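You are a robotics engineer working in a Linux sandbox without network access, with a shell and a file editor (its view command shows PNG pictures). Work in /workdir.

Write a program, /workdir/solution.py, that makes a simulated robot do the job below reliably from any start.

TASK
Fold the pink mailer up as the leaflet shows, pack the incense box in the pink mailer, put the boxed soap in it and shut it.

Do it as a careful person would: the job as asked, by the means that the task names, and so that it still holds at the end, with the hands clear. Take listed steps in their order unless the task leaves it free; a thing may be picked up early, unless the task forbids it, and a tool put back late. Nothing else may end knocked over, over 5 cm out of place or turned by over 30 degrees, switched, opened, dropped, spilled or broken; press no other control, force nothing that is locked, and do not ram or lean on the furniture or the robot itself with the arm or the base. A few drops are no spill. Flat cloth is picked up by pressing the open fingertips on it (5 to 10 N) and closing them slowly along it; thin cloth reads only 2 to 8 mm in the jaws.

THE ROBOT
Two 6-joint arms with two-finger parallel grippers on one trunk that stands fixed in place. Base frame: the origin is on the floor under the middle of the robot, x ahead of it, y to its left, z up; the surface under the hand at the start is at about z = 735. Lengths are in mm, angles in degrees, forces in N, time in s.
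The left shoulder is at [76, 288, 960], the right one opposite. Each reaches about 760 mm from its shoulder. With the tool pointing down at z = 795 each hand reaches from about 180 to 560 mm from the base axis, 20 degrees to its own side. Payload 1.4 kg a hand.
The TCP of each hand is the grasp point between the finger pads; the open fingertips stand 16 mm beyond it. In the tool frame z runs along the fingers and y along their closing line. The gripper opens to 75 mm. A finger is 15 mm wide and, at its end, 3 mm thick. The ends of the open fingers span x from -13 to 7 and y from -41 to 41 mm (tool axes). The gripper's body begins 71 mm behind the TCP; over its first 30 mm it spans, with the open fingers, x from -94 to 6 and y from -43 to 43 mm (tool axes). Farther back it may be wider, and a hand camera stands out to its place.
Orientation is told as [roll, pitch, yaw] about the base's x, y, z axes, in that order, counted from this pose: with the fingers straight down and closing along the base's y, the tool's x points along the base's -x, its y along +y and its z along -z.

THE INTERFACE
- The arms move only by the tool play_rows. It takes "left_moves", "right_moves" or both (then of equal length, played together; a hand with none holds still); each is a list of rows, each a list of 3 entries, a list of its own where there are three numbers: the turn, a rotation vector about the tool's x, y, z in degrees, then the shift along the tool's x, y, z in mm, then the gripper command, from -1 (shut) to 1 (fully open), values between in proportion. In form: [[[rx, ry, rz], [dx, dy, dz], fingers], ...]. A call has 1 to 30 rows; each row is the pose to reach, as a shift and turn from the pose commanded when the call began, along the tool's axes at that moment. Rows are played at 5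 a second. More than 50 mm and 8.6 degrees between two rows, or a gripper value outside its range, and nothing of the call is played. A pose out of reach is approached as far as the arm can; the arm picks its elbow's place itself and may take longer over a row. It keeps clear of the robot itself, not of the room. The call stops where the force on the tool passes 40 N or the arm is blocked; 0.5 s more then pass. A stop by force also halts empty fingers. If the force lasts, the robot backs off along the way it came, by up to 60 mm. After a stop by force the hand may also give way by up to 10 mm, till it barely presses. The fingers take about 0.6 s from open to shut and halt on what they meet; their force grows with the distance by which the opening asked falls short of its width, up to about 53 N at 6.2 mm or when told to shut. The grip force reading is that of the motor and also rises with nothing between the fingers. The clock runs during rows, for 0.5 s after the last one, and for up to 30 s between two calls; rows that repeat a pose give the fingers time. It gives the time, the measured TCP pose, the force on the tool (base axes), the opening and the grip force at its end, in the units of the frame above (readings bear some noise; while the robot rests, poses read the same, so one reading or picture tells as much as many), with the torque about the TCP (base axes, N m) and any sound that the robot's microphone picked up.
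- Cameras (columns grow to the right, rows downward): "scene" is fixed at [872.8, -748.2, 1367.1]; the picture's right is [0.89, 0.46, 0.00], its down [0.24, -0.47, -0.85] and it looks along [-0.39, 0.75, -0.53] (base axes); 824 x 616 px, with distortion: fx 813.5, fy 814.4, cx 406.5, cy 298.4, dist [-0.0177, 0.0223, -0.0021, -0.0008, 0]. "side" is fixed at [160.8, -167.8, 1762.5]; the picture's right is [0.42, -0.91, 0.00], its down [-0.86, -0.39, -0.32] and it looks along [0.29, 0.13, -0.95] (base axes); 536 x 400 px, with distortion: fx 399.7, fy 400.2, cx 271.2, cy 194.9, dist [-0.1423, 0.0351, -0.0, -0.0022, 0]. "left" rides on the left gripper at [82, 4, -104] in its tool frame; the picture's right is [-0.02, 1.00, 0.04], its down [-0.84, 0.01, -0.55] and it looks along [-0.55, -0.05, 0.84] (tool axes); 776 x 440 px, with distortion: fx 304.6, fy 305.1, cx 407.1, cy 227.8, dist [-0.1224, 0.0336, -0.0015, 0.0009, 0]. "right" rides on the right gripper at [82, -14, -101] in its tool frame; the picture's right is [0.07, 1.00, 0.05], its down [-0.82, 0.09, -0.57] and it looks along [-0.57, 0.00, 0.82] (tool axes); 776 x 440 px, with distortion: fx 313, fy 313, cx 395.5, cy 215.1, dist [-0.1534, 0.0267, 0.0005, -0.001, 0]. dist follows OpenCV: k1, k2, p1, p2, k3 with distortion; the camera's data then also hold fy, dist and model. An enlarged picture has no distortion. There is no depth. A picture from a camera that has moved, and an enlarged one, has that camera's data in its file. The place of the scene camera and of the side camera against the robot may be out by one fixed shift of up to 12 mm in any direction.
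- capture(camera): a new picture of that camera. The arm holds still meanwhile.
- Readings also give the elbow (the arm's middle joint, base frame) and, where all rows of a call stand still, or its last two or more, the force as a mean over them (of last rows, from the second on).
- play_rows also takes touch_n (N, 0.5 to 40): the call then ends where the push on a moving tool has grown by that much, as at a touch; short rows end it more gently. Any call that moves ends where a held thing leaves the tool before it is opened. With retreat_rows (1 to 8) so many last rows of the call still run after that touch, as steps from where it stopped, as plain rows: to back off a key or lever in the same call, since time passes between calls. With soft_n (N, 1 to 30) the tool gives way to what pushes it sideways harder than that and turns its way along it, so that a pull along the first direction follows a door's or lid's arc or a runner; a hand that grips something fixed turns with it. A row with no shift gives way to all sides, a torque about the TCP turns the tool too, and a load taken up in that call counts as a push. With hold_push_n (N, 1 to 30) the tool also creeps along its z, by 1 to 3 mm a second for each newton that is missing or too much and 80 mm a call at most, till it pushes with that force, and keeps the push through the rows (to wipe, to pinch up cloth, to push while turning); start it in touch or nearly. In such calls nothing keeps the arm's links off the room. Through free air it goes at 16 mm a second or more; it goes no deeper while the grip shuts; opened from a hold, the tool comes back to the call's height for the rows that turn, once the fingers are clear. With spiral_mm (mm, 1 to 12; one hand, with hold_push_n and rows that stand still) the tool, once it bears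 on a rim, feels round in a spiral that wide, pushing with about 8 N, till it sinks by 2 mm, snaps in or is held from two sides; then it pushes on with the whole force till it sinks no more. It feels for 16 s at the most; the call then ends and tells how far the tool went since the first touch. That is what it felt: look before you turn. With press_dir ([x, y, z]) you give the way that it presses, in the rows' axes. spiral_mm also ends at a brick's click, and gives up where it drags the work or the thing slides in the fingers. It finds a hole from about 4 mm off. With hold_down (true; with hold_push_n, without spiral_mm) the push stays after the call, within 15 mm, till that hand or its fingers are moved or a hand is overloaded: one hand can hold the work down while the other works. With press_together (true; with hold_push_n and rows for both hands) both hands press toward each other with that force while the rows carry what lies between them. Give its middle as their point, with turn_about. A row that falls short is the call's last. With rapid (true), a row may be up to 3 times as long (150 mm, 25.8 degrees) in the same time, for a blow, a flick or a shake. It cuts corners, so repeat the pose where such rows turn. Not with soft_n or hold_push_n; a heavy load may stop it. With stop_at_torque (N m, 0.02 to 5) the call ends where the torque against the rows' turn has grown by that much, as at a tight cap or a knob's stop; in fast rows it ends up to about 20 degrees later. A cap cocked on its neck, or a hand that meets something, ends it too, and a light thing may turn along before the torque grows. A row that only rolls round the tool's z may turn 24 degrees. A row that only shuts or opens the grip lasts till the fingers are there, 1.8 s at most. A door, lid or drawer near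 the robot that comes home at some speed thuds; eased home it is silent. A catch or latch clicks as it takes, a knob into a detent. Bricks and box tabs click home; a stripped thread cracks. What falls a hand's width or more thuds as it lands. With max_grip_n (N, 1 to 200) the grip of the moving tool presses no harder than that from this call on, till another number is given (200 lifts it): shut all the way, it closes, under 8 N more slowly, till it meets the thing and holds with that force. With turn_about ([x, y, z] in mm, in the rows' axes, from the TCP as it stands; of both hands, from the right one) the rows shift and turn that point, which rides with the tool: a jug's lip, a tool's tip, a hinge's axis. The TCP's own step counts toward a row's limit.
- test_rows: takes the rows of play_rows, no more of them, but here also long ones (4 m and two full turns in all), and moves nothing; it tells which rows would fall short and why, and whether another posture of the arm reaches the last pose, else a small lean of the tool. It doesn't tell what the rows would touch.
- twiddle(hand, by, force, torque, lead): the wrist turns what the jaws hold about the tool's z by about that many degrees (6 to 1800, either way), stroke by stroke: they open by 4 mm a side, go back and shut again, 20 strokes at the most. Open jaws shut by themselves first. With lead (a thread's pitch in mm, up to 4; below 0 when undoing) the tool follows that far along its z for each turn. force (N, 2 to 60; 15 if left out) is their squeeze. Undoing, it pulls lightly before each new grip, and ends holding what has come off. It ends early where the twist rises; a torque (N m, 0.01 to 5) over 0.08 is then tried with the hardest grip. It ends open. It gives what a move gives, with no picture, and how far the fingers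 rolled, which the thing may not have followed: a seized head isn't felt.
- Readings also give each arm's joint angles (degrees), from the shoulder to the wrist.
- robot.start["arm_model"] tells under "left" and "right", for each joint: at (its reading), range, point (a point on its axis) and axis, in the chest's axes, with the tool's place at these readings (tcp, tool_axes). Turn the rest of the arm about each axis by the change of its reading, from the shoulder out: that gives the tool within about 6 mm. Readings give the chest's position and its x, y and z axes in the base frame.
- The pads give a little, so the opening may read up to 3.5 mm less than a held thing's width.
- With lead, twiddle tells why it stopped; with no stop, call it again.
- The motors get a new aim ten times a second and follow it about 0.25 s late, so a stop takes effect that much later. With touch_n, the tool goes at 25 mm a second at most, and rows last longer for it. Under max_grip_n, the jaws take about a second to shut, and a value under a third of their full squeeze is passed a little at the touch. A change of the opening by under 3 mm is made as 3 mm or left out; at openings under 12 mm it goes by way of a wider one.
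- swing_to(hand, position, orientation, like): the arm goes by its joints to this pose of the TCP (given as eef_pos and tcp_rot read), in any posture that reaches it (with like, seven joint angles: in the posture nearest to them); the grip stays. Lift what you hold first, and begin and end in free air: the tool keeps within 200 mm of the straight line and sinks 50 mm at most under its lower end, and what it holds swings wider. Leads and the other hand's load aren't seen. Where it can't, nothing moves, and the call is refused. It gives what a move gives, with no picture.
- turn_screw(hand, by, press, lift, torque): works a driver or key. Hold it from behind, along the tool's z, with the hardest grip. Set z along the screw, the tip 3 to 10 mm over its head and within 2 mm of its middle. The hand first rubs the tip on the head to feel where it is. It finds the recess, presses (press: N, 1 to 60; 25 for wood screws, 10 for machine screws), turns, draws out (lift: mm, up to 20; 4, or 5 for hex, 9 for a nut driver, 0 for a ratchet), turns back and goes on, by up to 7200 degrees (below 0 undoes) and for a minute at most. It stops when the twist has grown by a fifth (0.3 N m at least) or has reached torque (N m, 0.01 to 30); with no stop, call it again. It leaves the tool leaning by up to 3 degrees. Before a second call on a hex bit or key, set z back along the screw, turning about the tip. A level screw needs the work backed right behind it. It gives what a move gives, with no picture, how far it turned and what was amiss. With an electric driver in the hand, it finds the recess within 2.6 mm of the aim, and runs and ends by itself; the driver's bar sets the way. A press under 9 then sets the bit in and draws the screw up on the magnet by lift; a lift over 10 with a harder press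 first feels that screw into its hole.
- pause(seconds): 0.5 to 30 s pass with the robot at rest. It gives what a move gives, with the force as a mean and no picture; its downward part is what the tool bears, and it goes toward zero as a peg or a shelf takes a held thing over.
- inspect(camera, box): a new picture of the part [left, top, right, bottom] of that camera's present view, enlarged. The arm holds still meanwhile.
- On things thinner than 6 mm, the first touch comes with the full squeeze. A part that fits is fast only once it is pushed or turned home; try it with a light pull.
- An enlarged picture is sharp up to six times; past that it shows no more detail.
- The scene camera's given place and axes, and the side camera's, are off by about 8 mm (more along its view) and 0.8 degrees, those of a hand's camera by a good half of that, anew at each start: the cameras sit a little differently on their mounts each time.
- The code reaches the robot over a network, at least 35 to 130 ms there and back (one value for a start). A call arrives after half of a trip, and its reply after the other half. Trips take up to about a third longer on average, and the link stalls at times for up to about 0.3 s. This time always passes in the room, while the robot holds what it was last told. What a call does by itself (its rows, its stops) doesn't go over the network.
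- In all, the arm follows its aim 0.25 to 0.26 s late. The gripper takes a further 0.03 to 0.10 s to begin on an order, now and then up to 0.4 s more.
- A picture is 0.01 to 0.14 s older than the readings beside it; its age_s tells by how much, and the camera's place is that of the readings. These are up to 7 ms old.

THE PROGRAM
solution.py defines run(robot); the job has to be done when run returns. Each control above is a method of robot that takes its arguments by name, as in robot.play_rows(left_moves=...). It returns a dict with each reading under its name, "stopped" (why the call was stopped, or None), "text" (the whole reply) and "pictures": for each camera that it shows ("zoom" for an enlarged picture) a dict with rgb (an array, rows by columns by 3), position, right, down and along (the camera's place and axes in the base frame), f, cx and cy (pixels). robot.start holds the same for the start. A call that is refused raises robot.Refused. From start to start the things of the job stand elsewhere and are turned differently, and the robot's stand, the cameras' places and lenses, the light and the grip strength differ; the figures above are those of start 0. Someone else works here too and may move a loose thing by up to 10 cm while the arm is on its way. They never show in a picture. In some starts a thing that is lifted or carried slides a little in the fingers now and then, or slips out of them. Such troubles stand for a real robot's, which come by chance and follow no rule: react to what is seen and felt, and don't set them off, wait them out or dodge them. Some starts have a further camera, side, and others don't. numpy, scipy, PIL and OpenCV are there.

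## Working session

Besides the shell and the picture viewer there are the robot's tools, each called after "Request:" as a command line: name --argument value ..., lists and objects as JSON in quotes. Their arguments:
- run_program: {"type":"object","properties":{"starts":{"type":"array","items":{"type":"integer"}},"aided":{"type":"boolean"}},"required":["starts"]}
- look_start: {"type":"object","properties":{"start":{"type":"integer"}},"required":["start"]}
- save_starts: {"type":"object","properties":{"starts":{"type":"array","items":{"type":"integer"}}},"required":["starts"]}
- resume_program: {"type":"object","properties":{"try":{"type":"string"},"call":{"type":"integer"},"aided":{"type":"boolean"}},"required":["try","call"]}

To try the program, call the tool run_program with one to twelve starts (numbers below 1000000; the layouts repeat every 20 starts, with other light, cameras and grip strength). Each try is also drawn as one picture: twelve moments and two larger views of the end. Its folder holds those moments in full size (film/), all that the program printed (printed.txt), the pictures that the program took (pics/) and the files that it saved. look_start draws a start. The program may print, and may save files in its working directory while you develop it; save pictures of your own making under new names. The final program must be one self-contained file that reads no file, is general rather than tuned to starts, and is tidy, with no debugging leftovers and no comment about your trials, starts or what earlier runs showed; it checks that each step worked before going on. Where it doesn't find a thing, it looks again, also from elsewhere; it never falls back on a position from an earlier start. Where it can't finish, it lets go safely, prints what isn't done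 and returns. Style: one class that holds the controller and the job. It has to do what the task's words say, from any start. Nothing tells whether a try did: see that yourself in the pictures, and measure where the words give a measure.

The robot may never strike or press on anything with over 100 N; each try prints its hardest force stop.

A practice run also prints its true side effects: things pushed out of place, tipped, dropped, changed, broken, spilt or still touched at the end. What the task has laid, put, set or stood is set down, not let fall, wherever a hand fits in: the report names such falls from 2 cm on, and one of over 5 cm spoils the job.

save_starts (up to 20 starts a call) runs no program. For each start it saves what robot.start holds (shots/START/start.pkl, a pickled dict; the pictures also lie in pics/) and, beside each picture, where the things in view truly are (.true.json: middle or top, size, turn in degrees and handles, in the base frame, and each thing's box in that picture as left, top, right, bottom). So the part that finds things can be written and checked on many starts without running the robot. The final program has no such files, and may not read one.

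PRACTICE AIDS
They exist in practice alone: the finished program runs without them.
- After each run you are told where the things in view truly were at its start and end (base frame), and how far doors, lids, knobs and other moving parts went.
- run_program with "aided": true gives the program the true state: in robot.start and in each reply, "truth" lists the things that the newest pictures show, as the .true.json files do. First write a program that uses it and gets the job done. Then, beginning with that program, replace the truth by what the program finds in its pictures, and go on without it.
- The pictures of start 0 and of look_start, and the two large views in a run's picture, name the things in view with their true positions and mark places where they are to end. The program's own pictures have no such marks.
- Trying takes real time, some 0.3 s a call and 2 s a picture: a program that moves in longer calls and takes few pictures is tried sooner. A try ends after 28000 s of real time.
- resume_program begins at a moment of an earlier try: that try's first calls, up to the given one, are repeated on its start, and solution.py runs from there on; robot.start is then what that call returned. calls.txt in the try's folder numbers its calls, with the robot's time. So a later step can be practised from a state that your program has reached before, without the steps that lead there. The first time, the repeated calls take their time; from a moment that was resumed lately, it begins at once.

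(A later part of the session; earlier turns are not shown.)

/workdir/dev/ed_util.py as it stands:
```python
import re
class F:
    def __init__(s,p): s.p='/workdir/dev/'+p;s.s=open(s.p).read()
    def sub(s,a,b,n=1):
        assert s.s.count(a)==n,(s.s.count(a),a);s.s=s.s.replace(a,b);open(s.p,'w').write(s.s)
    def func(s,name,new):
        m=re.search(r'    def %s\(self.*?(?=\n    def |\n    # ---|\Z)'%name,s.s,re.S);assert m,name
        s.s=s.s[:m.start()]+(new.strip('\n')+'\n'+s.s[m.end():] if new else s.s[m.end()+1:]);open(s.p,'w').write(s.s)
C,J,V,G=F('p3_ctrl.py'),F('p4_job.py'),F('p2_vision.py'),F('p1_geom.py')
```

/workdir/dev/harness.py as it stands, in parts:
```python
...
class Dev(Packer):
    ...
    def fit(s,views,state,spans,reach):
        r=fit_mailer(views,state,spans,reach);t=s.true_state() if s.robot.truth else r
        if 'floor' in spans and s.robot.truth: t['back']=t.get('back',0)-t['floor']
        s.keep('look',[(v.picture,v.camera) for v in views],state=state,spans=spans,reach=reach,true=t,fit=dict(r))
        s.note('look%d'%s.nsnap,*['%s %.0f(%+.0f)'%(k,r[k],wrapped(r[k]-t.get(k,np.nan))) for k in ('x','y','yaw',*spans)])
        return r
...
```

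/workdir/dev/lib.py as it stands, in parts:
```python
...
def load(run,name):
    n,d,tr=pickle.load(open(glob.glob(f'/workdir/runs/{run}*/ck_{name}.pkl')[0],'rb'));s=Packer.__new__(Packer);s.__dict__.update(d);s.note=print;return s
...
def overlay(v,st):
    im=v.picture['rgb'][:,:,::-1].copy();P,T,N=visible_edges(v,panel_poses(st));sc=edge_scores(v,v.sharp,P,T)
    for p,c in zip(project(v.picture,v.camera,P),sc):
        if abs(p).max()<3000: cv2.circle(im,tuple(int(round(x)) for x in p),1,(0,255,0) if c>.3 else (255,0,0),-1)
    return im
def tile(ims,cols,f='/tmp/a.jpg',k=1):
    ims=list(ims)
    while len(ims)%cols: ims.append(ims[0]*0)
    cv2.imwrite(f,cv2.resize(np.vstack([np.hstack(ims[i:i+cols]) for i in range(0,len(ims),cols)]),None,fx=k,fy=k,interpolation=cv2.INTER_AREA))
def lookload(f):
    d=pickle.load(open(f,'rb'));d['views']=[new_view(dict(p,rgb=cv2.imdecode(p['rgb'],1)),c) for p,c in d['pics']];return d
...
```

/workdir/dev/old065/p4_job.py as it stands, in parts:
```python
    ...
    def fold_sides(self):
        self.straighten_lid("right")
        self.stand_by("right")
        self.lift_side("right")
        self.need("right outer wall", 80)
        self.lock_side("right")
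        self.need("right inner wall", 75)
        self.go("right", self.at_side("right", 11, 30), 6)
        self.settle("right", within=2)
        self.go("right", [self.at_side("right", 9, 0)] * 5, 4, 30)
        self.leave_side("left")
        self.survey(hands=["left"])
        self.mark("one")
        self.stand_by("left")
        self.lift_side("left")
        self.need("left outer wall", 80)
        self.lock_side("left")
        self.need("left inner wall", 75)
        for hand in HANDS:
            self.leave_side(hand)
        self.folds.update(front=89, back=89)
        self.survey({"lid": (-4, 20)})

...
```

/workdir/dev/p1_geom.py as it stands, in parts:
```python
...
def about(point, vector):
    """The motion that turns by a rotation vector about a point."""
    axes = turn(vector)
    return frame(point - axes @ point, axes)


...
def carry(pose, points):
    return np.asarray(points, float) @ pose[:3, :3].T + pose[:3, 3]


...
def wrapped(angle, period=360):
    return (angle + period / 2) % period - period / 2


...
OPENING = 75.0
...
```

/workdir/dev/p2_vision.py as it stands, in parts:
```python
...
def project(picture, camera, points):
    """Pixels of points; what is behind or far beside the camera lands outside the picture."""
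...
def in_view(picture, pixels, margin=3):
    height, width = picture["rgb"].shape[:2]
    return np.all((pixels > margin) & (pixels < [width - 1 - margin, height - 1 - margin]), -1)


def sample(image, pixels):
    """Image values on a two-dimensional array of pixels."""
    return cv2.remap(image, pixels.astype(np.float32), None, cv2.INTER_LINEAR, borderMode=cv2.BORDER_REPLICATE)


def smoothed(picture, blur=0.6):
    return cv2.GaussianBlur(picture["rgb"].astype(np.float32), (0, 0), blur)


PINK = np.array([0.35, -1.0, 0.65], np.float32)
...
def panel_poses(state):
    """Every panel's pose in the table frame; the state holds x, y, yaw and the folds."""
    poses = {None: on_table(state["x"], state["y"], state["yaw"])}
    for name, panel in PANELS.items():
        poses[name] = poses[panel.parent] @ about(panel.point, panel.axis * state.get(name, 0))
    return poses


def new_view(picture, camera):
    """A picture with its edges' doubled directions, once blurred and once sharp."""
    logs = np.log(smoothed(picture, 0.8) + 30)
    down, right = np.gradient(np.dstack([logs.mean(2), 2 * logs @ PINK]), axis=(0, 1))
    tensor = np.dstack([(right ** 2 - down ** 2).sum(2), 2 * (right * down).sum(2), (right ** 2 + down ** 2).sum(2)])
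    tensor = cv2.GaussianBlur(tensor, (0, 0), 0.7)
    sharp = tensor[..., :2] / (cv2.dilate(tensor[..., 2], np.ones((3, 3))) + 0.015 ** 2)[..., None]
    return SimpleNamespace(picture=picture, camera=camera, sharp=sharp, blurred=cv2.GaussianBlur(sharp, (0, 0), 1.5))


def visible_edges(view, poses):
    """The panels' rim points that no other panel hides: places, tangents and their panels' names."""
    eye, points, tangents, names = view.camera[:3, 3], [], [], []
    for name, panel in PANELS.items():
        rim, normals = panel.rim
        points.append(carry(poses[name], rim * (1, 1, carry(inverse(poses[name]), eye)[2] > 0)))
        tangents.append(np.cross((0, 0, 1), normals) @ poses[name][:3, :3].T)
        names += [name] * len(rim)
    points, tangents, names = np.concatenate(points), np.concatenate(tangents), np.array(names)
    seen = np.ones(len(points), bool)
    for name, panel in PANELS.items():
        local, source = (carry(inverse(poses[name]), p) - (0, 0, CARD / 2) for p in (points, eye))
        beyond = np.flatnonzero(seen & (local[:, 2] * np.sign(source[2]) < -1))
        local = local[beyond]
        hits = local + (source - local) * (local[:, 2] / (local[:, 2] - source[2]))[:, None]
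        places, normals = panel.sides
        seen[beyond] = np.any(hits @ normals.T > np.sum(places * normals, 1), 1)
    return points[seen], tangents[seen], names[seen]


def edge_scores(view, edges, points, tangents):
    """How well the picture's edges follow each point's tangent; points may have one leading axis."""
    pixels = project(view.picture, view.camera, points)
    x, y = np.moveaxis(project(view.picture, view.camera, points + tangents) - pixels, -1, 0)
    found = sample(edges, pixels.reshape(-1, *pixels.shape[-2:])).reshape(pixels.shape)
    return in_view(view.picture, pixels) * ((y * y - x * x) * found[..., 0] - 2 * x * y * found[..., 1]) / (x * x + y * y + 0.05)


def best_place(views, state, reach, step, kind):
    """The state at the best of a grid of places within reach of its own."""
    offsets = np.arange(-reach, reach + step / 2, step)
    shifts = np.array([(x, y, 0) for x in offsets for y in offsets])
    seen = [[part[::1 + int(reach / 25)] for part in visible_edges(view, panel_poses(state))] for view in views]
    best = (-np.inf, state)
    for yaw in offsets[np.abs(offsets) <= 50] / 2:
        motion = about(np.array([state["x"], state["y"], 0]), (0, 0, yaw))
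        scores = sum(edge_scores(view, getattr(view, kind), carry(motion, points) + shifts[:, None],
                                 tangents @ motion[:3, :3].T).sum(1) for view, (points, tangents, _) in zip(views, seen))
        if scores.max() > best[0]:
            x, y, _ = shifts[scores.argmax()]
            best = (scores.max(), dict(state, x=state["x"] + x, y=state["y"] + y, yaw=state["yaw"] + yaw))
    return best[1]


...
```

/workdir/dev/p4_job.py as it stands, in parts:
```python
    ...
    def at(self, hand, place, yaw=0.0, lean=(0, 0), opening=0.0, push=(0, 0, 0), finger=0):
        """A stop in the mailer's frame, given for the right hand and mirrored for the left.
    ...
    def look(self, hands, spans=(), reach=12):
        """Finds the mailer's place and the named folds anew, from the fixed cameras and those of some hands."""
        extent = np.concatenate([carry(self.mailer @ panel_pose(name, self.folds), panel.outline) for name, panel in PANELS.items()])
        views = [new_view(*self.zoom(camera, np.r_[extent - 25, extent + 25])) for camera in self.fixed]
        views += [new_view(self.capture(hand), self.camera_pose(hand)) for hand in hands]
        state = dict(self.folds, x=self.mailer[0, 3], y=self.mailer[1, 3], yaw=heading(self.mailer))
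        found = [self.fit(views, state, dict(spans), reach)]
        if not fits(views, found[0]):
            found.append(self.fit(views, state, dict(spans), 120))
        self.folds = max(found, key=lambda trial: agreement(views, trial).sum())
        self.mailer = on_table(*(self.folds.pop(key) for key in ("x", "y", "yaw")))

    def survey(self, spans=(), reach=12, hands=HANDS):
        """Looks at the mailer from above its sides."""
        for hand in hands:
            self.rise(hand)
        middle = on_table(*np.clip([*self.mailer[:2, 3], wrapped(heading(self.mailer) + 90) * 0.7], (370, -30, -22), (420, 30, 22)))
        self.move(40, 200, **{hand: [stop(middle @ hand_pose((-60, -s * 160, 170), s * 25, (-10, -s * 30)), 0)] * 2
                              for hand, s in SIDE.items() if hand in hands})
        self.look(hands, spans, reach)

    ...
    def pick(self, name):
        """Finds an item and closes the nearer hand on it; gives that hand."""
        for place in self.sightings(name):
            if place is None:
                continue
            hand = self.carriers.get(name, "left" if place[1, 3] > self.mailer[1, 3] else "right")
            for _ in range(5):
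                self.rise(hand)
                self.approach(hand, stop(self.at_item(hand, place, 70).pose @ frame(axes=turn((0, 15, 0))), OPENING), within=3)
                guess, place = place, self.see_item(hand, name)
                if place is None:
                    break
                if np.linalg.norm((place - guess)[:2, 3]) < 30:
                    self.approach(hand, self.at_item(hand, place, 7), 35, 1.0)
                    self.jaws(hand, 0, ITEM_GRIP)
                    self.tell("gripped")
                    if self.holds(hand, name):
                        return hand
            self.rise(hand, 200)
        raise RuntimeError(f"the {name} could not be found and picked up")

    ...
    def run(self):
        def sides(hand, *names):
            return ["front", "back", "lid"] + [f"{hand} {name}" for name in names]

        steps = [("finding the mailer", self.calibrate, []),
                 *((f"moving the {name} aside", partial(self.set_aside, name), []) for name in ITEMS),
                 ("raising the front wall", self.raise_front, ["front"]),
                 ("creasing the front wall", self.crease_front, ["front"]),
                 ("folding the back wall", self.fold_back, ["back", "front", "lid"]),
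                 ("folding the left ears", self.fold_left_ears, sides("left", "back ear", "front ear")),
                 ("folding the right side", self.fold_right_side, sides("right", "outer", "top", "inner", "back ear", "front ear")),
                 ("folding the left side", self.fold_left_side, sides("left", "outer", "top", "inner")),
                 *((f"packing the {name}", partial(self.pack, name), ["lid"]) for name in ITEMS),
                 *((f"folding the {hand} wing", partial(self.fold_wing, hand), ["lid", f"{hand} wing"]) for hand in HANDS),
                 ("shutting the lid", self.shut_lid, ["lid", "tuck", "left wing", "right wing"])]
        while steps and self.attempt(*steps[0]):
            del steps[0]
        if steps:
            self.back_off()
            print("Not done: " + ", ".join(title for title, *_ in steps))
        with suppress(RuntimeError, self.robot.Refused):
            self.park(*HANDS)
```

View /tmp/a.jpg

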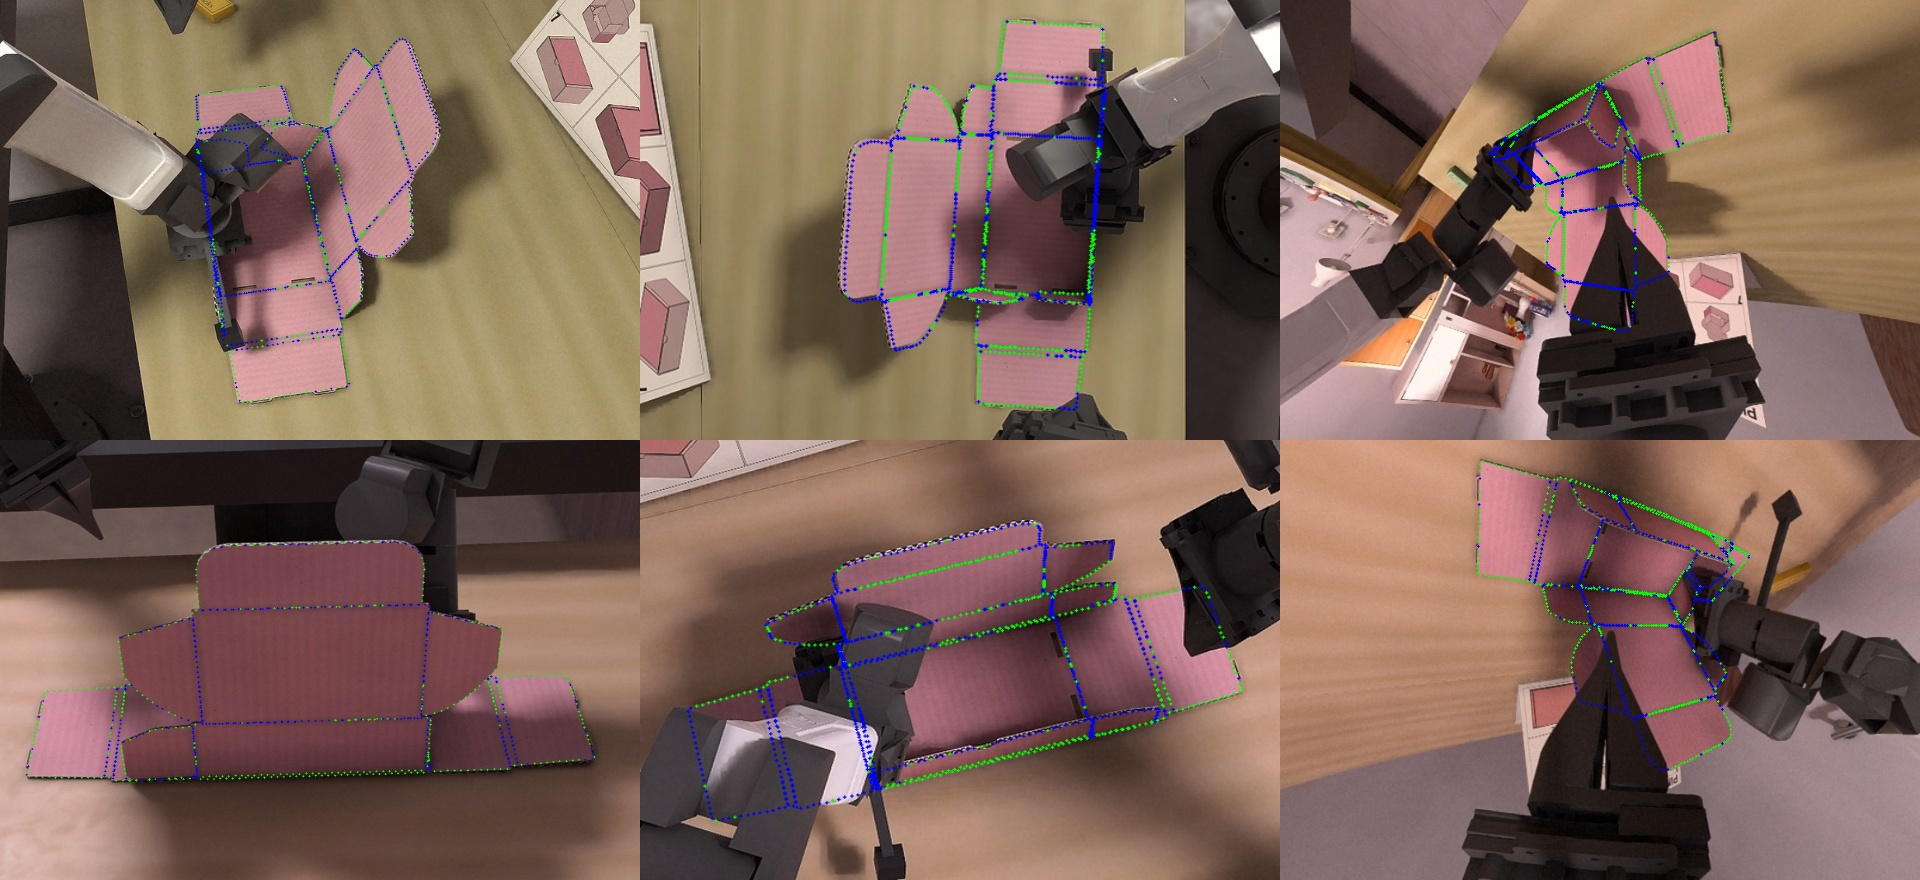

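```bash
cd /workdir && mkdir -p /tmp/cache && cat > dev/ev0.py <<'EOF'
# caches projected visible edges for scans of each fold
exec(open('/workdir/dev/lib.py').read())
import sys,os
cv2.setNumThreads(1)
fs=[]
for run in sorted(glob.glob('/workdir/runs/06[56]*')):
    last=None;k=0
    for f in sorted(glob.glob(run+'/look*.pkl')):
        d=pickle.load(open(f,'rb'));sp=list(d['spans']);t=d['true']
        if any('ear' in s or 'wing' in s for s in sp) or ('front' in sp and 'back' in sp) or 'tuck' in sp:
            k+=1
            if k<=(9 if run[-2:] in('30','32','39') else 30): fs.append(f)
print(len(fs))
A=np.arange(-3,112,3.)
for f in fs[int(sys.argv[1])::2]:
    d=pickle.load(open(f,'rb'));t={**d['state'],**d['true']};t['floor']=0
    if max(abs(t[k]-d['fit'][k]) for k in('x','y','yaw'))<4: t.update({k:d['fit'][k] for k in('x','y','yaw')})
    V=[SimpleNamespace(picture=dict(p,rgb=cv2.imdecode(p['rgb'],1)),camera=c) for p,c in d['pics']];out={}
    names=[s for s in d['spans'] if not s.endswith(('top','inner','outer'))]
    if t['left outer']<5 and 'ear' not in ''.join(names) and len(V)>=3: names+=['right front ear','right back ear']
    if 'left wing' in names: names+=['tuck']
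    for n in names:
        rows=[]
        for a in A:
            P=panel_poses({**t,n:a});r=[]
            for v in V:
                p,tn,N=visible_edges(v,P);px=project(v.picture,v.camera,p);dx=project(v.picture,v.camera,p+tn)-px;k=in_view(v.picture,px)
                r.append(np.c_[px,dx][k].astype(np.float32))
            rows.append(r)
        out[n]=(t[n],rows)
    pickle.dump((f,t,out),open('/tmp/cache/'+f[14:].replace('/','_'),'wb'))
EOF
export OMP_NUM_THREADS=1 OPENBLAS_NUM_THREADS=1; time (python3 dev/ev0.py 0 & python3 dev/ev0.py 1; wait); du -sh /tmp/cache
```

```text
123
123
688M	/tmp/cache
real	0m47.168s
user	1m31.453s
sys	0m0.945s
```

```bash
cd /workdir && cat > dev/ev1.py <<'EOF'
exec(open('/workdir/dev/lib.py').read())
import sys,os,collections
from multiprocessing import Pool
cv2.setNumThreads(1)
A=np.arange(-3,112,3.)
exec(open('/workdir/dev/ev_var.py').read())
def one(c):
    f,t,out=pickle.load(open(c,'rb'));d=lookload(f);V=d['views']
    for v in V: prep(v)
    res=[]
    for n,(true,rows) in out.items():
        S=np.array([sum(variants(v,r[:,:2],r[:,2:]) for v,r in zip(V,rs) if len(r)) for rs in rows])
        res.append((f[14:-4],n,true,S))
    return res
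R=sum(Pool(2).map(one,sorted(glob.glob('/tmp/cache/*'))[::int(sys.argv[1])]),[])
pickle.dump(R,open('/tmp/ev.pkl','wb'))
T=collections.defaultdict(list)
for f,n,true,S in R:
    e=np.abs(A[S.argmax(0)]-true);near=np.abs(A-true)<5;far=np.abs(A-true)>12
    margin=(S[near].max(0)-S[far].max(0))/(S[far].std(0)+1e-6)
    T[n.replace('left ','').replace('right ','')+('0' if true<20 else '')].append(np.r_[e>5,e>12,margin])
k=len(NAMESV);print(' '*16,*['%14s'%n for n in NAMESV])
for n,v in sorted(T.items()):
    v=np.array(v);print('%-11s %4d'%(n,len(v)),*['%4d %3d %5.1f'%(v[:,i].sum(),v[:,k+i].sum(),np.percentile(v[:,2*k+i],15)) for i in range(k)])
EOF
cat > dev/ev_var.py <<'EOF'
NAMESV=['old','dedupe','dedupe-.15','signed','signed-.2','signed-.35']
def prep(v):
    logs=np.log(smoothed(v.picture,1.2)+30);ch=np.dstack([logs.mean(2),2*logs@PINK])
    dn,rt=np.gradient(ch,axis=(0,1));v.g=np.dstack([rt,dn]).astype(np.float32)
    m=(v.g**2).sum(2);v.gn=v.g/np.sqrt(cv2.dilate(m,np.ones((3,3)))+.012**2)[...,None]
def share(px,dx):
    L=np.linalg.norm(dx,axis=1)+1e-3;t=dx/L[:,None];L=L*5
    D=px[None]-px[:,None];al=np.einsum('ijk,ik->ij',D,t);ac=D[...,0]*t[:,None,1]-D[...,1]*t[:,None,0]
    K=np.clip(1-np.abs(al)/12,0,1)*np.clip(1.5-np.abs(ac)/3,0,1)*(t@t.T)**2/12
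    return np.minimum(L,7)/np.maximum(1,K@L),t
def variants(v,px,dx):
    x,y=dx.T;f=sample(v.blurred,px[None])[0];e=((y*y-x*x)*f[:,0]-2*x*y*f[:,1])/(x*x+y*y+.05)
    w,t=share(px,dx)
    n=t[:,::-1]*[1,-1];best=0
    for o in (-1.5,0,1.5):
        g=sample(v.g,px+o*n+np.arange(-6,7,2.)[:,None,None]*t).mean(0)
        ac=((g[:,:2]*n[:,:1]+g[:,2:]*n[:,1:])**2).sum(1);al=((g[:,:2]*t[:,:1]+g[:,2:]*t[:,1:])**2).sum(1)
        best=best+ac/(ac+25*al+.01**2)/3
    s=best
    return np.array([e.sum(),w@e,w@(e-.15),w@s,w@(s-.2),w@(s-.35)])
EOF
export OMP_NUM_THREADS=1 OPENBLAS_NUM_THREADS=1; time python3 dev/ev1.py 2
```

```text
                            old         dedupe     dedupe-.15         signed      signed-.2     signed-.35
back          25    0   0   2.7    0   0   4.0    0   0   4.4    0   0   4.3    0   0   5.3    0   0   4.2
back ear       9    2   0   0.6    1   0   0.9    1   0   1.0    1   0   2.2    1   0   2.3    0   0   1.9
back ear0     16    0   0   3.4    0   0   2.6    0   0   2.8    0   0   3.8    0   0   5.2    0   0   4.6
front         33   16   9  -0.3    3   0   0.6    0   0   0.8    2   2   0.6    0   0   0.7    0   0   0.9
front ear     17    9   8  -0.6    3   0   0.1    2   0   0.5    3   0   0.7    1   0   0.6    1   0   0.6
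front ear0    16    0   0   2.1    0   0   1.2    0   0   1.6    0   0   2.8    0   0   3.6    0   0   3.7
lid            3    0   0   0.7    0   0   2.6    0   0   1.5    0   0   2.2    0   0   1.3    0   0   0.9
lid0          31    7   0   1.4    5   0   2.6    5   0   3.1    5   0   2.8    6   0   3.8    6   0   3.8
tuck           7    1   1   0.7    1   1   1.6    1   1   0.9    2   1   0.1    1   1   2.8    1   1   0.8
tuck0          6    3   1  -0.1    3   2  -0.4    4   3  -0.8    2   1   0.0    4   3  -0.6    4   3  -1.5
wing           9    6   4  -0.2    3   1   0.0    2   0   0.4    2   1   0.4    1   0   0.6    1   0   1.4
wing0          5    4   0  -0.1    4   1  -0.0    4   0   1.0    4   1  -0.2    3   0   0.9    3   0   1.7
real	4m6.346s
user	7m13.167s
sys	0m49.827s
```

```bash
cd /workdir && cat > /tmp/l2.py <<'EOF'
import pickle,numpy as np,sys
A=np.arange(-3,112,3.);i=int(sys.argv[1])
for f,n,true,S in pickle.load(open('/tmp/ev.pkl','rb')):
    s=S[:,i];near=np.abs(A-true)<5;far=np.abs(A-true)>12;m=(s[near].max()-s[far].max())/s[far].std()
    if abs(A[s.argmax()]-true)>5 or m<float(sys.argv[2]): print(f,n,'true %.0f got %.0f rival %.0f margin %.1f (%.0f)'%(true,A[s.argmax()],A[far][s[far].argmax()],m,s[near].max()-s[far].max()))
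EOF
python3 /tmp/l2.py 4 0.6; python3 - <<'EOF'
exec(open('/workdir/dev/lib.py').read())
ims=[]
for f in ('066_start20/look059','066_start20/look071'):
    d=lookload('/workdir/runs/'+f+'.pkl')
    ims+=[cv2.resize(overlay(v,d['true']),(640,440)) for v in d['views']]
    while len(ims)%3: ims.append(ims[0]*0)
tile(ims,3)
EOF
```

```text
065_start22/look056 left wing true 24 got 18 rival 12 margin 2.0 (54)
065_start22/look061 lid true 8 got 0 rival 90 margin 5.5 (724)
065_start22/look061 right wing true 26 got 21 rival -3 margin 0.3 (7)
065_start22/look071 tuck true 51 got 81 rival 81 margin -1.0 (-126)
066_start20/look037 right front ear true 91 got 96 rival 105 margin 1.8 (45)
066_start20/look061 tuck true -0 got 12 rival 12 margin -1.2 (-108)
066_start20/look067 lid true 7 got 0 rival 24 margin 6.3 (478)
066_start20/look071 right wing true 102 got 102 rival 87 margin 0.5 (19)
066_start23/look035 left front ear true 89 got 90 rival 102 margin 0.6 (14)
066_start23/look067 tuck true 0 got 9 rival 15 margin 0.4 (41)
066_start24/look033 right back ear true 90 got 96 rival 105 margin 3.2 (78)
066_start24/look057 lid true 7 got 0 rival 90 margin 3.9 (573)
066_start24/look057 left wing true 17 got 9 rival 0 margin 0.2 (3)
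066_start24/look057 tuck true 1 got 27 rival 27 margin -0.1 (-7)
066_start24/look063 lid true 7 got 0 rival 21 margin 4.9 (589)
066_start24/look063 right wing true 16 got 9 rival 3 margin 1.8 (36)
066_start30/look034 front true 89 got 87 rival 63 margin 0.5 (43)
066_start30/look034 left front ear true 89 got 90 rival 102 margin 0.6 (9)
066_start35/look062 lid true 7 got 0 rival 90 margin 6.3 (602)
066_start35/look062 tuck true 1 got 24 rival 24 margin -0.4 (-23)
066_start35/look068 lid true 7 got 0 rival 21 margin 5.3 (582)
066_start35/look068 right wing true 15 got 9 rival 0 margin 3.5 (78)
066_start39/look027 front true 89 got 90 rival 63 margin 0.5 (45)
066_start39/look031 front true 89 got 90 rival 72 margin 0.6 (46)
066_start39/look031 left front ear true 102 got 99 rival 42 margin 0.3 (7)
066_start39/look037 left front ear true 102 got 102 rival 39 margin 0.6 (14)
```

View /tmp/a.jpg

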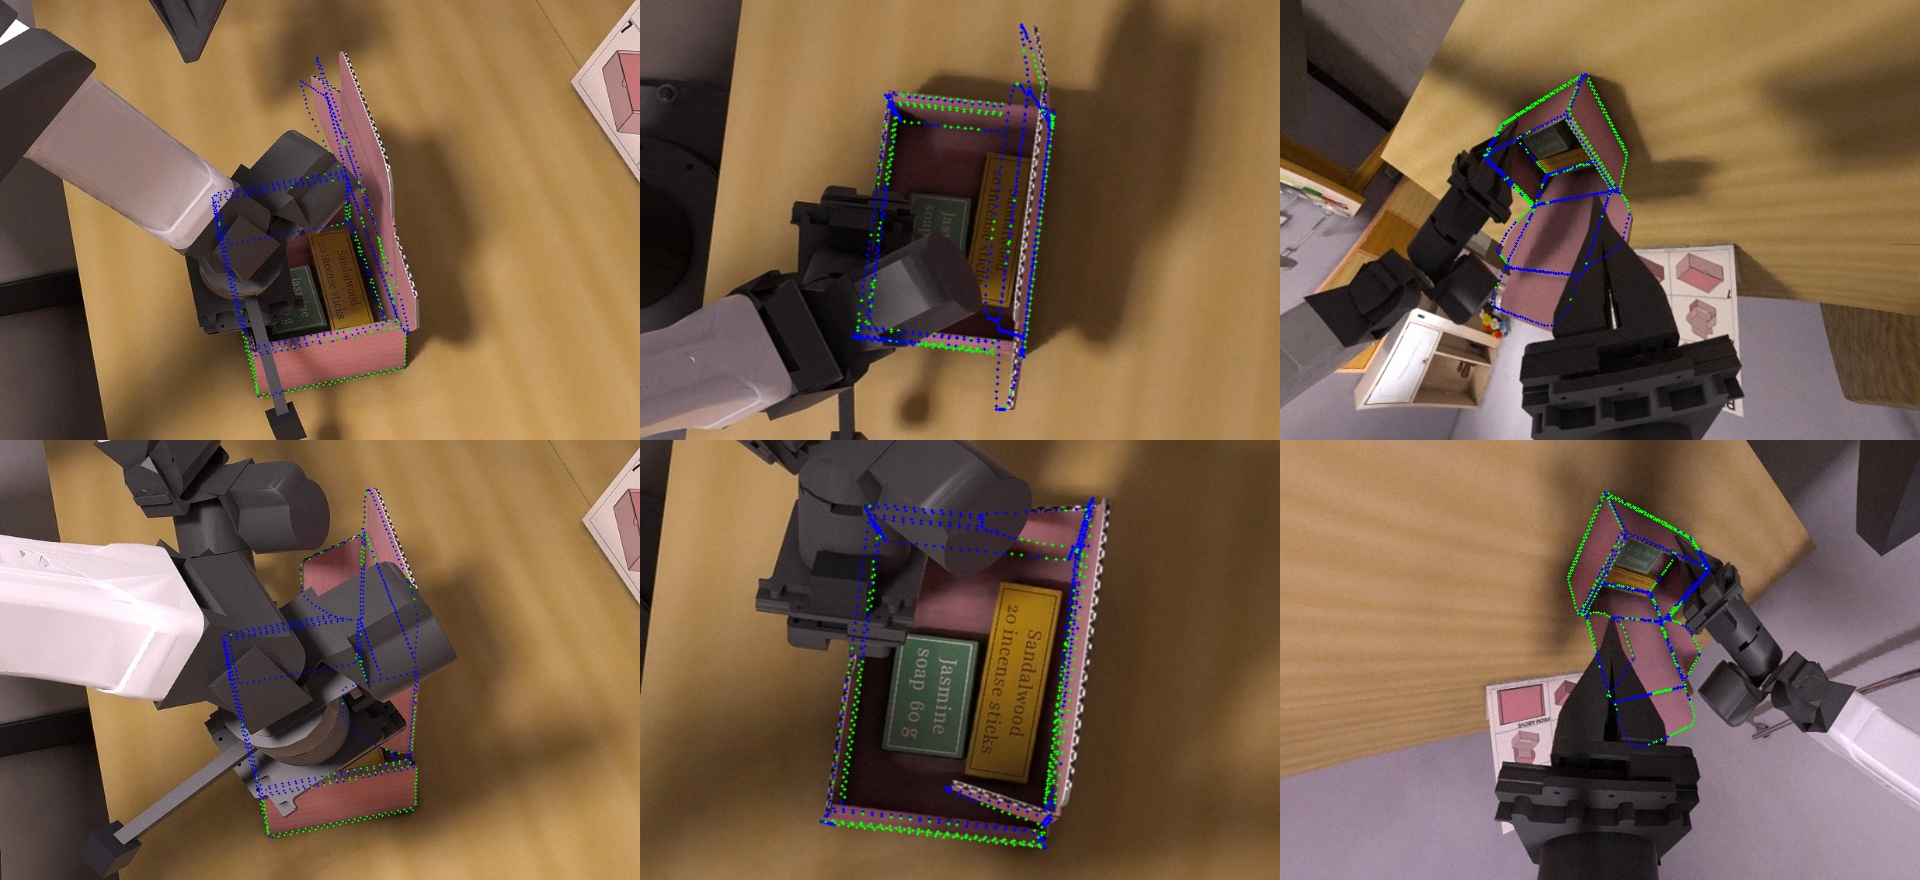

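```bash
cd /workdir && python3 - <<'EOF'
exec(open('dev/ed_util.py').read())
s=V.s
a=s.index('def new_view(');b=s.index('def visible_edges')
s=s[:a]+'''def new_view(picture, camera):
    """A picture with the slopes of its brightness and pinkness, and with its edges' doubled directions."""
    logs = np.log(smoothed(picture, 1.0) + 30)
    down, right = np.gradient(np.dstack([logs.mean(2), 2 * logs @ PINK]), axis=(0, 1))
    tensor = np.dstack([(right ** 2 - down ** 2).sum(2), 2 * (right * down).sum(2), (right ** 2 + down ** 2).sum(2)])
    tensor = cv2.GaussianBlur(tensor, (0, 0), 0.7)
    edges = tensor[..., :2] / (cv2.dilate(tensor[..., 2], np.ones((3, 3))) + 0.015 ** 2)[..., None]
    return SimpleNamespace(picture=picture, camera=camera, slopes=np.dstack([right, down]),
                           edges=cv2.GaussianBlur(edges, (0, 0), 1.5))


'''+s[b:]
a=s.index('def edge_scores(');b=s.index('ITEM_GRIP')
s=s[:a]+'''def rough_scores(view, points, tangents):
    """For each row of points, how well the picture's edges follow their tangents."""
    pixels = project(view.picture, view.camera, points)
    x, y = np.moveaxis(project(view.picture, view.camera, points + tangents) - pixels, -1, 0)
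    found = sample(view.edges, pixels)
    scores = ((y * y - x * x) * found[..., 0] - 2 * x * y * found[..., 1]) / (x * x + y * y + 0.05)
    return np.sum(scores * in_view(view.picture, pixels), 1)


def best_place(views, state, reach):
    """The state at the best of a grid of places within reach of its own."""
    offsets = np.arange(-reach, reach + 1, 3 if reach < 50 else 5)
    shifts = np.array([(x, y, 0) for x in offsets for y in offsets])
    seen = [[part[::1 + int(reach / 25)] for part in visible_edges(view, panel_poses(state))] for view in views]
    best = (-np.inf, state)
    for yaw in offsets[np.abs(offsets) <= 60] / 2:
        motion = about(np.array([state["x"], state["y"], 0]), (0, 0, yaw))
        scores = sum(rough_scores(view, carry(motion, points) + shifts[:, None], tangents @ motion[:3, :3].T)
                     for view, (points, tangents) in zip(views, seen))
        if scores.max() > best[0]:
            x, y, _ = shifts[scores.argmax()]
            best = (scores.max(), dict(state, x=state["x"] + x, y=state["y"] + y, yaw=state["yaw"] + yaw))
    return best[1]


def edge_evidence(view, points, tangents):
    """How clearly the picture shows an edge at each point (0 to 1), and the length in pixels that the point stands for.

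    Points that fall on the same line in the picture share its length.
    """
    pixels = project(view.picture, view.camera, points)
    run = project(view.picture, view.camera, points + 5 * tangents) - pixels
    length = np.linalg.norm(run, axis=1) + 1e-3
    ahead = run / length[:, None]
    across = ahead[:, ::-1] * (1, -1)
    length *= in_view(view.picture, pixels, 7)
    stroke = pixels + np.arange(-6, 7, 2)[:, None, None] * ahead
    clarity = 0
    for offset in (-1.5, 0, 1.5):
        slope = sample(view.slopes, stroke + offset * across).mean(0).reshape(-1, 2, 2)
        sheer, slanting = (np.sum(np.sum(slope * way[..., None], 1) ** 2, 1) for way in (across, ahead))
        clarity = clarity + sheer / (sheer + 25 * slanting + 0.01 ** 2) / 3
    ink = np.zeros(np.array(view.slopes.shape[:2]) // 3 + 2, np.float32)
    columns, rows = np.clip(np.round(stroke / 3), 0, np.array(ink.shape[::-1]) - 1).astype(int).T
    np.add.at(ink, (rows, columns), np.float32(length[:, None] / 7))
    crowding = sample(cv2.GaussianBlur(ink, (3, 3), 0), stroke / 3).mean(0) / 1.2
    return clarity, np.minimum(length, 7) / np.maximum(1, crowding)


def agreement(views, state):
    """The length in pixels of the mailer's edges that the views confirm, and of all that they should show."""
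    poses = panel_poses(state)
    clarity, length = np.concatenate([edge_evidence(view, *visible_edges(view, poses)) for view in views], 1)
    return clarity @ length, length.sum()


def merit(views, state):
    confirmed, expected = agreement(views, state)
    return confirmed - 0.27 * expected


def fits(views, state):
    confirmed, expected = agreement(views, state)
    return confirmed > 0.27 * expected


def fit_mailer(views, guess, spans, reach):
    """The state that agrees best with the views: its place within reach, each named fold within its span."""
    def best(name, values):
        return max(({**state, name: value} for value in values),
                   key=lambda trial: merit(views, trial) - min(25, abs(trial[name] - guess[name])))

    place = {key: guess[key] for key in ("x", "y", "yaw")}
    state = guess
    for _ in range(3):
        before = state = best_place(views, {**state, **place}, reach)
        for name, (low, high) in spans.items():
            state = best(name, np.arange(low, high + 1, 2.0))
        if all(abs(state[name] - before[name]) < 15 for name in spans):
            break
    for step in (1.5, 1.0, 0.4):
        for name in (*place, *spans):
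            state = best(name, state[name] + step * np.arange(-2, 3))
    return state


'''+s[b:]
open(V.p,'w').write(s);V.s=s
V.sub('''    """The panels' rim points that no other panel hides: places, tangents and their panels' names."""
    eye, points, tangents, names = view.camera[:3, 3], [], [], []
''','''    """The panels' rim points that no other panel hides, and the rims' directions there."""
    eye, points, tangents = view.camera[:3, 3], [], []
''')
V.sub('''        names += [name] * len(rim)
    points, tangents, names = np.concatenate(points), np.concatenate(tangents), np.array(names)
''','''    points, tangents = np.concatenate(points), np.concatenate(tangents)
''')
V.sub('return points[seen], tangents[seen], names[seen]','return points[seen], tangents[seen]')
J.sub('key=lambda trial: agreement(views, trial).sum())','key=partial(merit, views))')
J.sub('s * 25, (-10, -s * 30)), 0)] * 2','s * 25, (-10, -s * 30)), OPENING)] * 2')
L=F('lib.py')
L.sub('P,T,N=visible_edges(v,panel_poses(st));sc=edge_scores(v,v.sharp,P,T)','P,T=visible_edges(v,panel_poses(st));sc=edge_evidence(v,P,T)[0]')
EOF
cat > dev/ev2.py <<'EOF'
# ev2.py glob stride: refits saved looks with the present vision code
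exec(open('/workdir/dev/lib.py').read())
import sys,time
from multiprocessing import Pool
cv2.setNumThreads(1)
def one(f):
    d=lookload(f);t0=time.time();r=fit_mailer(d['views'],d['state'],d['spans'],d['reach']);c,e=agreement(d['views'],r)
    w=fit_mailer(d['views'],dict(r,x=r['x']+45,y=r['y']-40),{},12);c2,e2=agreement(d['views'],w)
    return f[14:-4],{k:(wrapped(r[k]-d['true'].get(k,np.nan)),wrapped(d['fit'][k]-d['true'].get(k,np.nan)),r[k]) for k in('x','y','yaw',*d['spans'])},c/e,time.time()-t0,c2/e2
fs=[f for f in sorted(glob.glob('/workdir/runs/'+sys.argv[1]+'*/look*.pkl')) if not(f[14:25] in('066_start30','066_start32','066_start39') and int(f[-7:-4])>42)][::int(sys.argv[2])]
R=Pool(2).map(one,fs);E={}
for f,e,q,t,q2 in R:
    b={k:'%.0f(%+.0f)'%(v[2],v[0]) for k,v in e.items() if abs(v[0])>(3 if k in('x','y','yaw') else 5)}
    if b: print(f,b,'q%.2f'%q)
    for k,v in e.items(): E.setdefault(k.replace('left ','').replace('right ',''),[]).append(v[:2])
for k,v in E.items(): v=np.array(v);print(k,len(v),'median',np.nanmedian(v,0),'p80 abs new/old',np.nanpercentile(abs(v),80,0))
print('q',(100*np.percentile([r[2] for r in R],[0,2,10,50,90])).round(),'wrong',(100*np.percentile([r[4] for r in R],[10,50,90,100])).round(),'time',np.mean([r[3] for r in R]))
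EOF
export OMP_NUM_THREADS=1 OPENBLAS_NUM_THREADS=1; rm -rf /tmp/cache; time python3 dev/ev2.py '06[56]' 1
```

```text
065_start14/look019 {'front': '40(-5)'} q0.51
065_start14/look022 {'y': '-6(-3)'} q0.51
065_start14/look027 {'y': '-5(-3)'} q0.48
065_start14/look033 {'y': '-1(-3)', 'left front ear': '85(-6)'} q0.44
065_start14/look073 {'tuck': '42(-5)'} q0.57
065_start22/look033 {'right front ear': '97(+6)'} q0.44
065_start22/look063 {'x': '420(+5)', 'lid': '2(+6)'} q0.46
065_start22/look070 {'x': '436(-16)', 'y': '-9(+57)', 'yaw': '-70(+21)', 'lid': '73(+65)', 'tuck': '118(+67)'} q0.12
065_start22/look071 {'lid': '94(+87)', 'tuck': '100(+49)'} q0.34
065_start22/look072 {'x': '453(-28)', 'y': '-63(+84)', 'lid': '46(+39)'} q0.15
065_start22/look073 {'lid': '94(+86)'} q0.57
066_start20/look025 {'x': '418(+3)'} q0.45
066_start20/look033 {'x': '426(+3)'} q0.39
066_start20/look071 {'right wing': '87(-15)'} q0.41
066_start24/look033 {'right back ear': '96(+6)'} q0.40
066_start32/look023 {'x': '343(-3)', 'back': '0(-21)', 'front': '94(+14)'} q0.38
066_start35/look037 {'right front ear': '96(+6)'} q0.44
066_start39/look037 {'left front ear': '94(-7)'} q0.41
066_start39/look039 {'left front ear': '94(-8)'} q0.41
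x 308 median [0.2 0.2] p80 abs new/old [1.1 0.8]
y 308 median [-0.2 -0.1] p80 abs new/old [1.2 1.3]
yaw 308 median [0. 0.] p80 abs new/old [0.6 0.6]
front 133 median [ 0.5 -0.4] p80 abs new/old [2.5 3.7]
back 68 median [-0.2 -0.7] p80 abs new/old [1.5 1.6]
lid 136 median [0.8 0.9] p80 abs new/old [3.2 3.2]
back ear 21 median [0.5 1.4] p80 abs new/old [3.3 2.9]
front ear 32 median [  0.1 -48.5] p80 abs new/old [  3.2 101.7]
wing 28 median [1.2 0.8] p80 abs new/old [2.8 7.1]
tuck 13 median [-0.9 -0.4] p80 abs new/old [4.8 4.3]
outer 3 median [0.  0.4] p80 abs new/old [0.2 0.4]
top 3 median [ 0.  -1.4] p80 abs new/old [1.  1.4]
inner 3 median [0. 0.] p80 abs new/old [0.2 0.2]
q [12. 36. 40. 47. 53.] wrong [13. 16. 23. 29.] time 2.721318194618473
real	7m46.246s
user	14m3.100s
sys	0m30.590s
```

```bash
cd /workdir && export OMP_NUM_THREADS=1 OPENBLAS_NUM_THREADS=1; sed -i 's/^    w=fit_mailer.*$/    c2=e2=1/' dev/ev2.py; sed -i "s/np.nanpercentile(abs(v),80,0))/np.nanpercentile(abs(v),80,0),'p97',np.nanpercentile(abs(v),97,0))/" dev/ev2.py; cp dev/p2_vision.py /tmp/v_a.py; python3 dev/ev2.py '06[56]' 3 | grep -v "^06\|^outer\|^top\|^inner"; python3 - <<'EOF'
exec(open('dev/ed_util.py').read())
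V.sub('def best_place(views, state, reach):','def best_place(views, state, reach, step):')
V.sub('np.arange(-reach, reach + 1, 3 if reach < 50 else 5)','np.arange(-reach, reach + step / 2, step)')
V.sub('{**state, **place}, reach)','{**state, **place}, reach, 3 if reach < 50 else 5)')
V.sub('''    for step in (1.5, 1.0, 0.4):
        for name in (*place, *spans):
            state = best(name, state[name] + step * np.arange(-2, 3))
''','''    for step in (1.0, 0.4):
        state = best_place(views, state, 3 * step, step)
        for name in spans:
            state = best(name, state[name] + step * np.arange(-3, 4))
''')
EOF
cp dev/p2_vision.py /tmp/v_b.py; python3 dev/ev2.py '06[56]' 3 | grep -v "^outer\|^top\|^inner"
```

```text
x 103 median [0.4 0.2] p80 abs new/old [1.2 0.9] p97 [3.  1.6]
y 103 median [-0.2 -0.1] p80 abs new/old [1.2 1.3] p97 [2.7 2.6]
yaw 103 median [0. 0.] p80 abs new/old [0.6 0.6] p97 [1.  0.8]
front 45 median [0.7 0. ] p80 abs new/old [2.7 3.8] p97 [ 5.2 21.6]
back 24 median [-0.1 -0.7] p80 abs new/old [1.6 1.6] p97 [8.2 9.2]
lid 46 median [0.8 1. ] p80 abs new/old [3.4 3.3] p97 [44.5 45.8]
front ear 10 median [ -0.3 -48.5] p80 abs new/old [ 4.2 98.5] p97 [  7.  101.8]
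back ear 8 median [1.3 1.8] p80 abs new/old [3.1 2. ] p97 [4.4 2.8]
wing 10 median [1.4 0.8] p80 abs new/old [2.3 5.3] p97 [ 3.7 76.1]
tuck 5 median [-0.9  0. ] p80 abs new/old [16.5 15.8] p97 [59.6 61.5]
q [12. 35. 41. 47. 53.] wrong [100. 100. 100. 100.] time 1.99262558140801
065_start14/look033 {'left front ear': '85(-5)'} q0.44
065_start22/look070 {'x': '434(-19)', 'y': '-5(+61)', 'yaw': '-70(+21)', 'lid': '72(+64)', 'tuck': '120(+69)'} q0.11
065_start22/look073 {'lid': '96(+89)'} q0.58
066_start20/look013 {'front': '21(-5)'} q0.37
066_start30/look036 {'left front ear': '90(-6)'} q0.45
066_start32/look023 {'x': '343(-3)', 'back': '0(-22)', 'front': '94(+14)'} q0.38
066_start39/look039 {'left front ear': '95(-7)'} q0.40
x 103 median [0.3 0.2] p80 abs new/old [0.9 0.9] p97 [1.5 1.6]
y 103 median [-0.2 -0.1] p80 abs new/old [1.2 1.3] p97 [2.4 2.6]
yaw 103 median [0. 0.] p80 abs new/old [0.6 0.6] p97 [0.9 0.8]
front 45 median [0.6 0. ] p80 abs new/old [2.3 3.8] p97 [ 5.  21.6]
back 24 median [-0.2 -0.7] p80 abs new/old [1.6 1.6] p97 [8.6 9.2]
lid 46 median [0.9 1. ] p80 abs new/old [2.8 3.3] p97 [43.3 45.8]
front ear 10 median [ -1.  -48.5] p80 abs new/old [ 5.5 98.5] p97 [  6.6 101.8]
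back ear 8 median [0.4 1.8] p80 abs new/old [2.5 2. ] p97 [4.1 2.8]
wing 10 median [0.4 0.8] p80 abs new/old [1.4 5.3] p97 [ 3.2 76.1]
tuck 5 median [0.1 0. ] p80 abs new/old [16.9 15.8] p97 [61.4 61.5]
q [11. 35. 40. 47. 53.] wrong [100. 100. 100. 100.] time 1.4319937043977016
```

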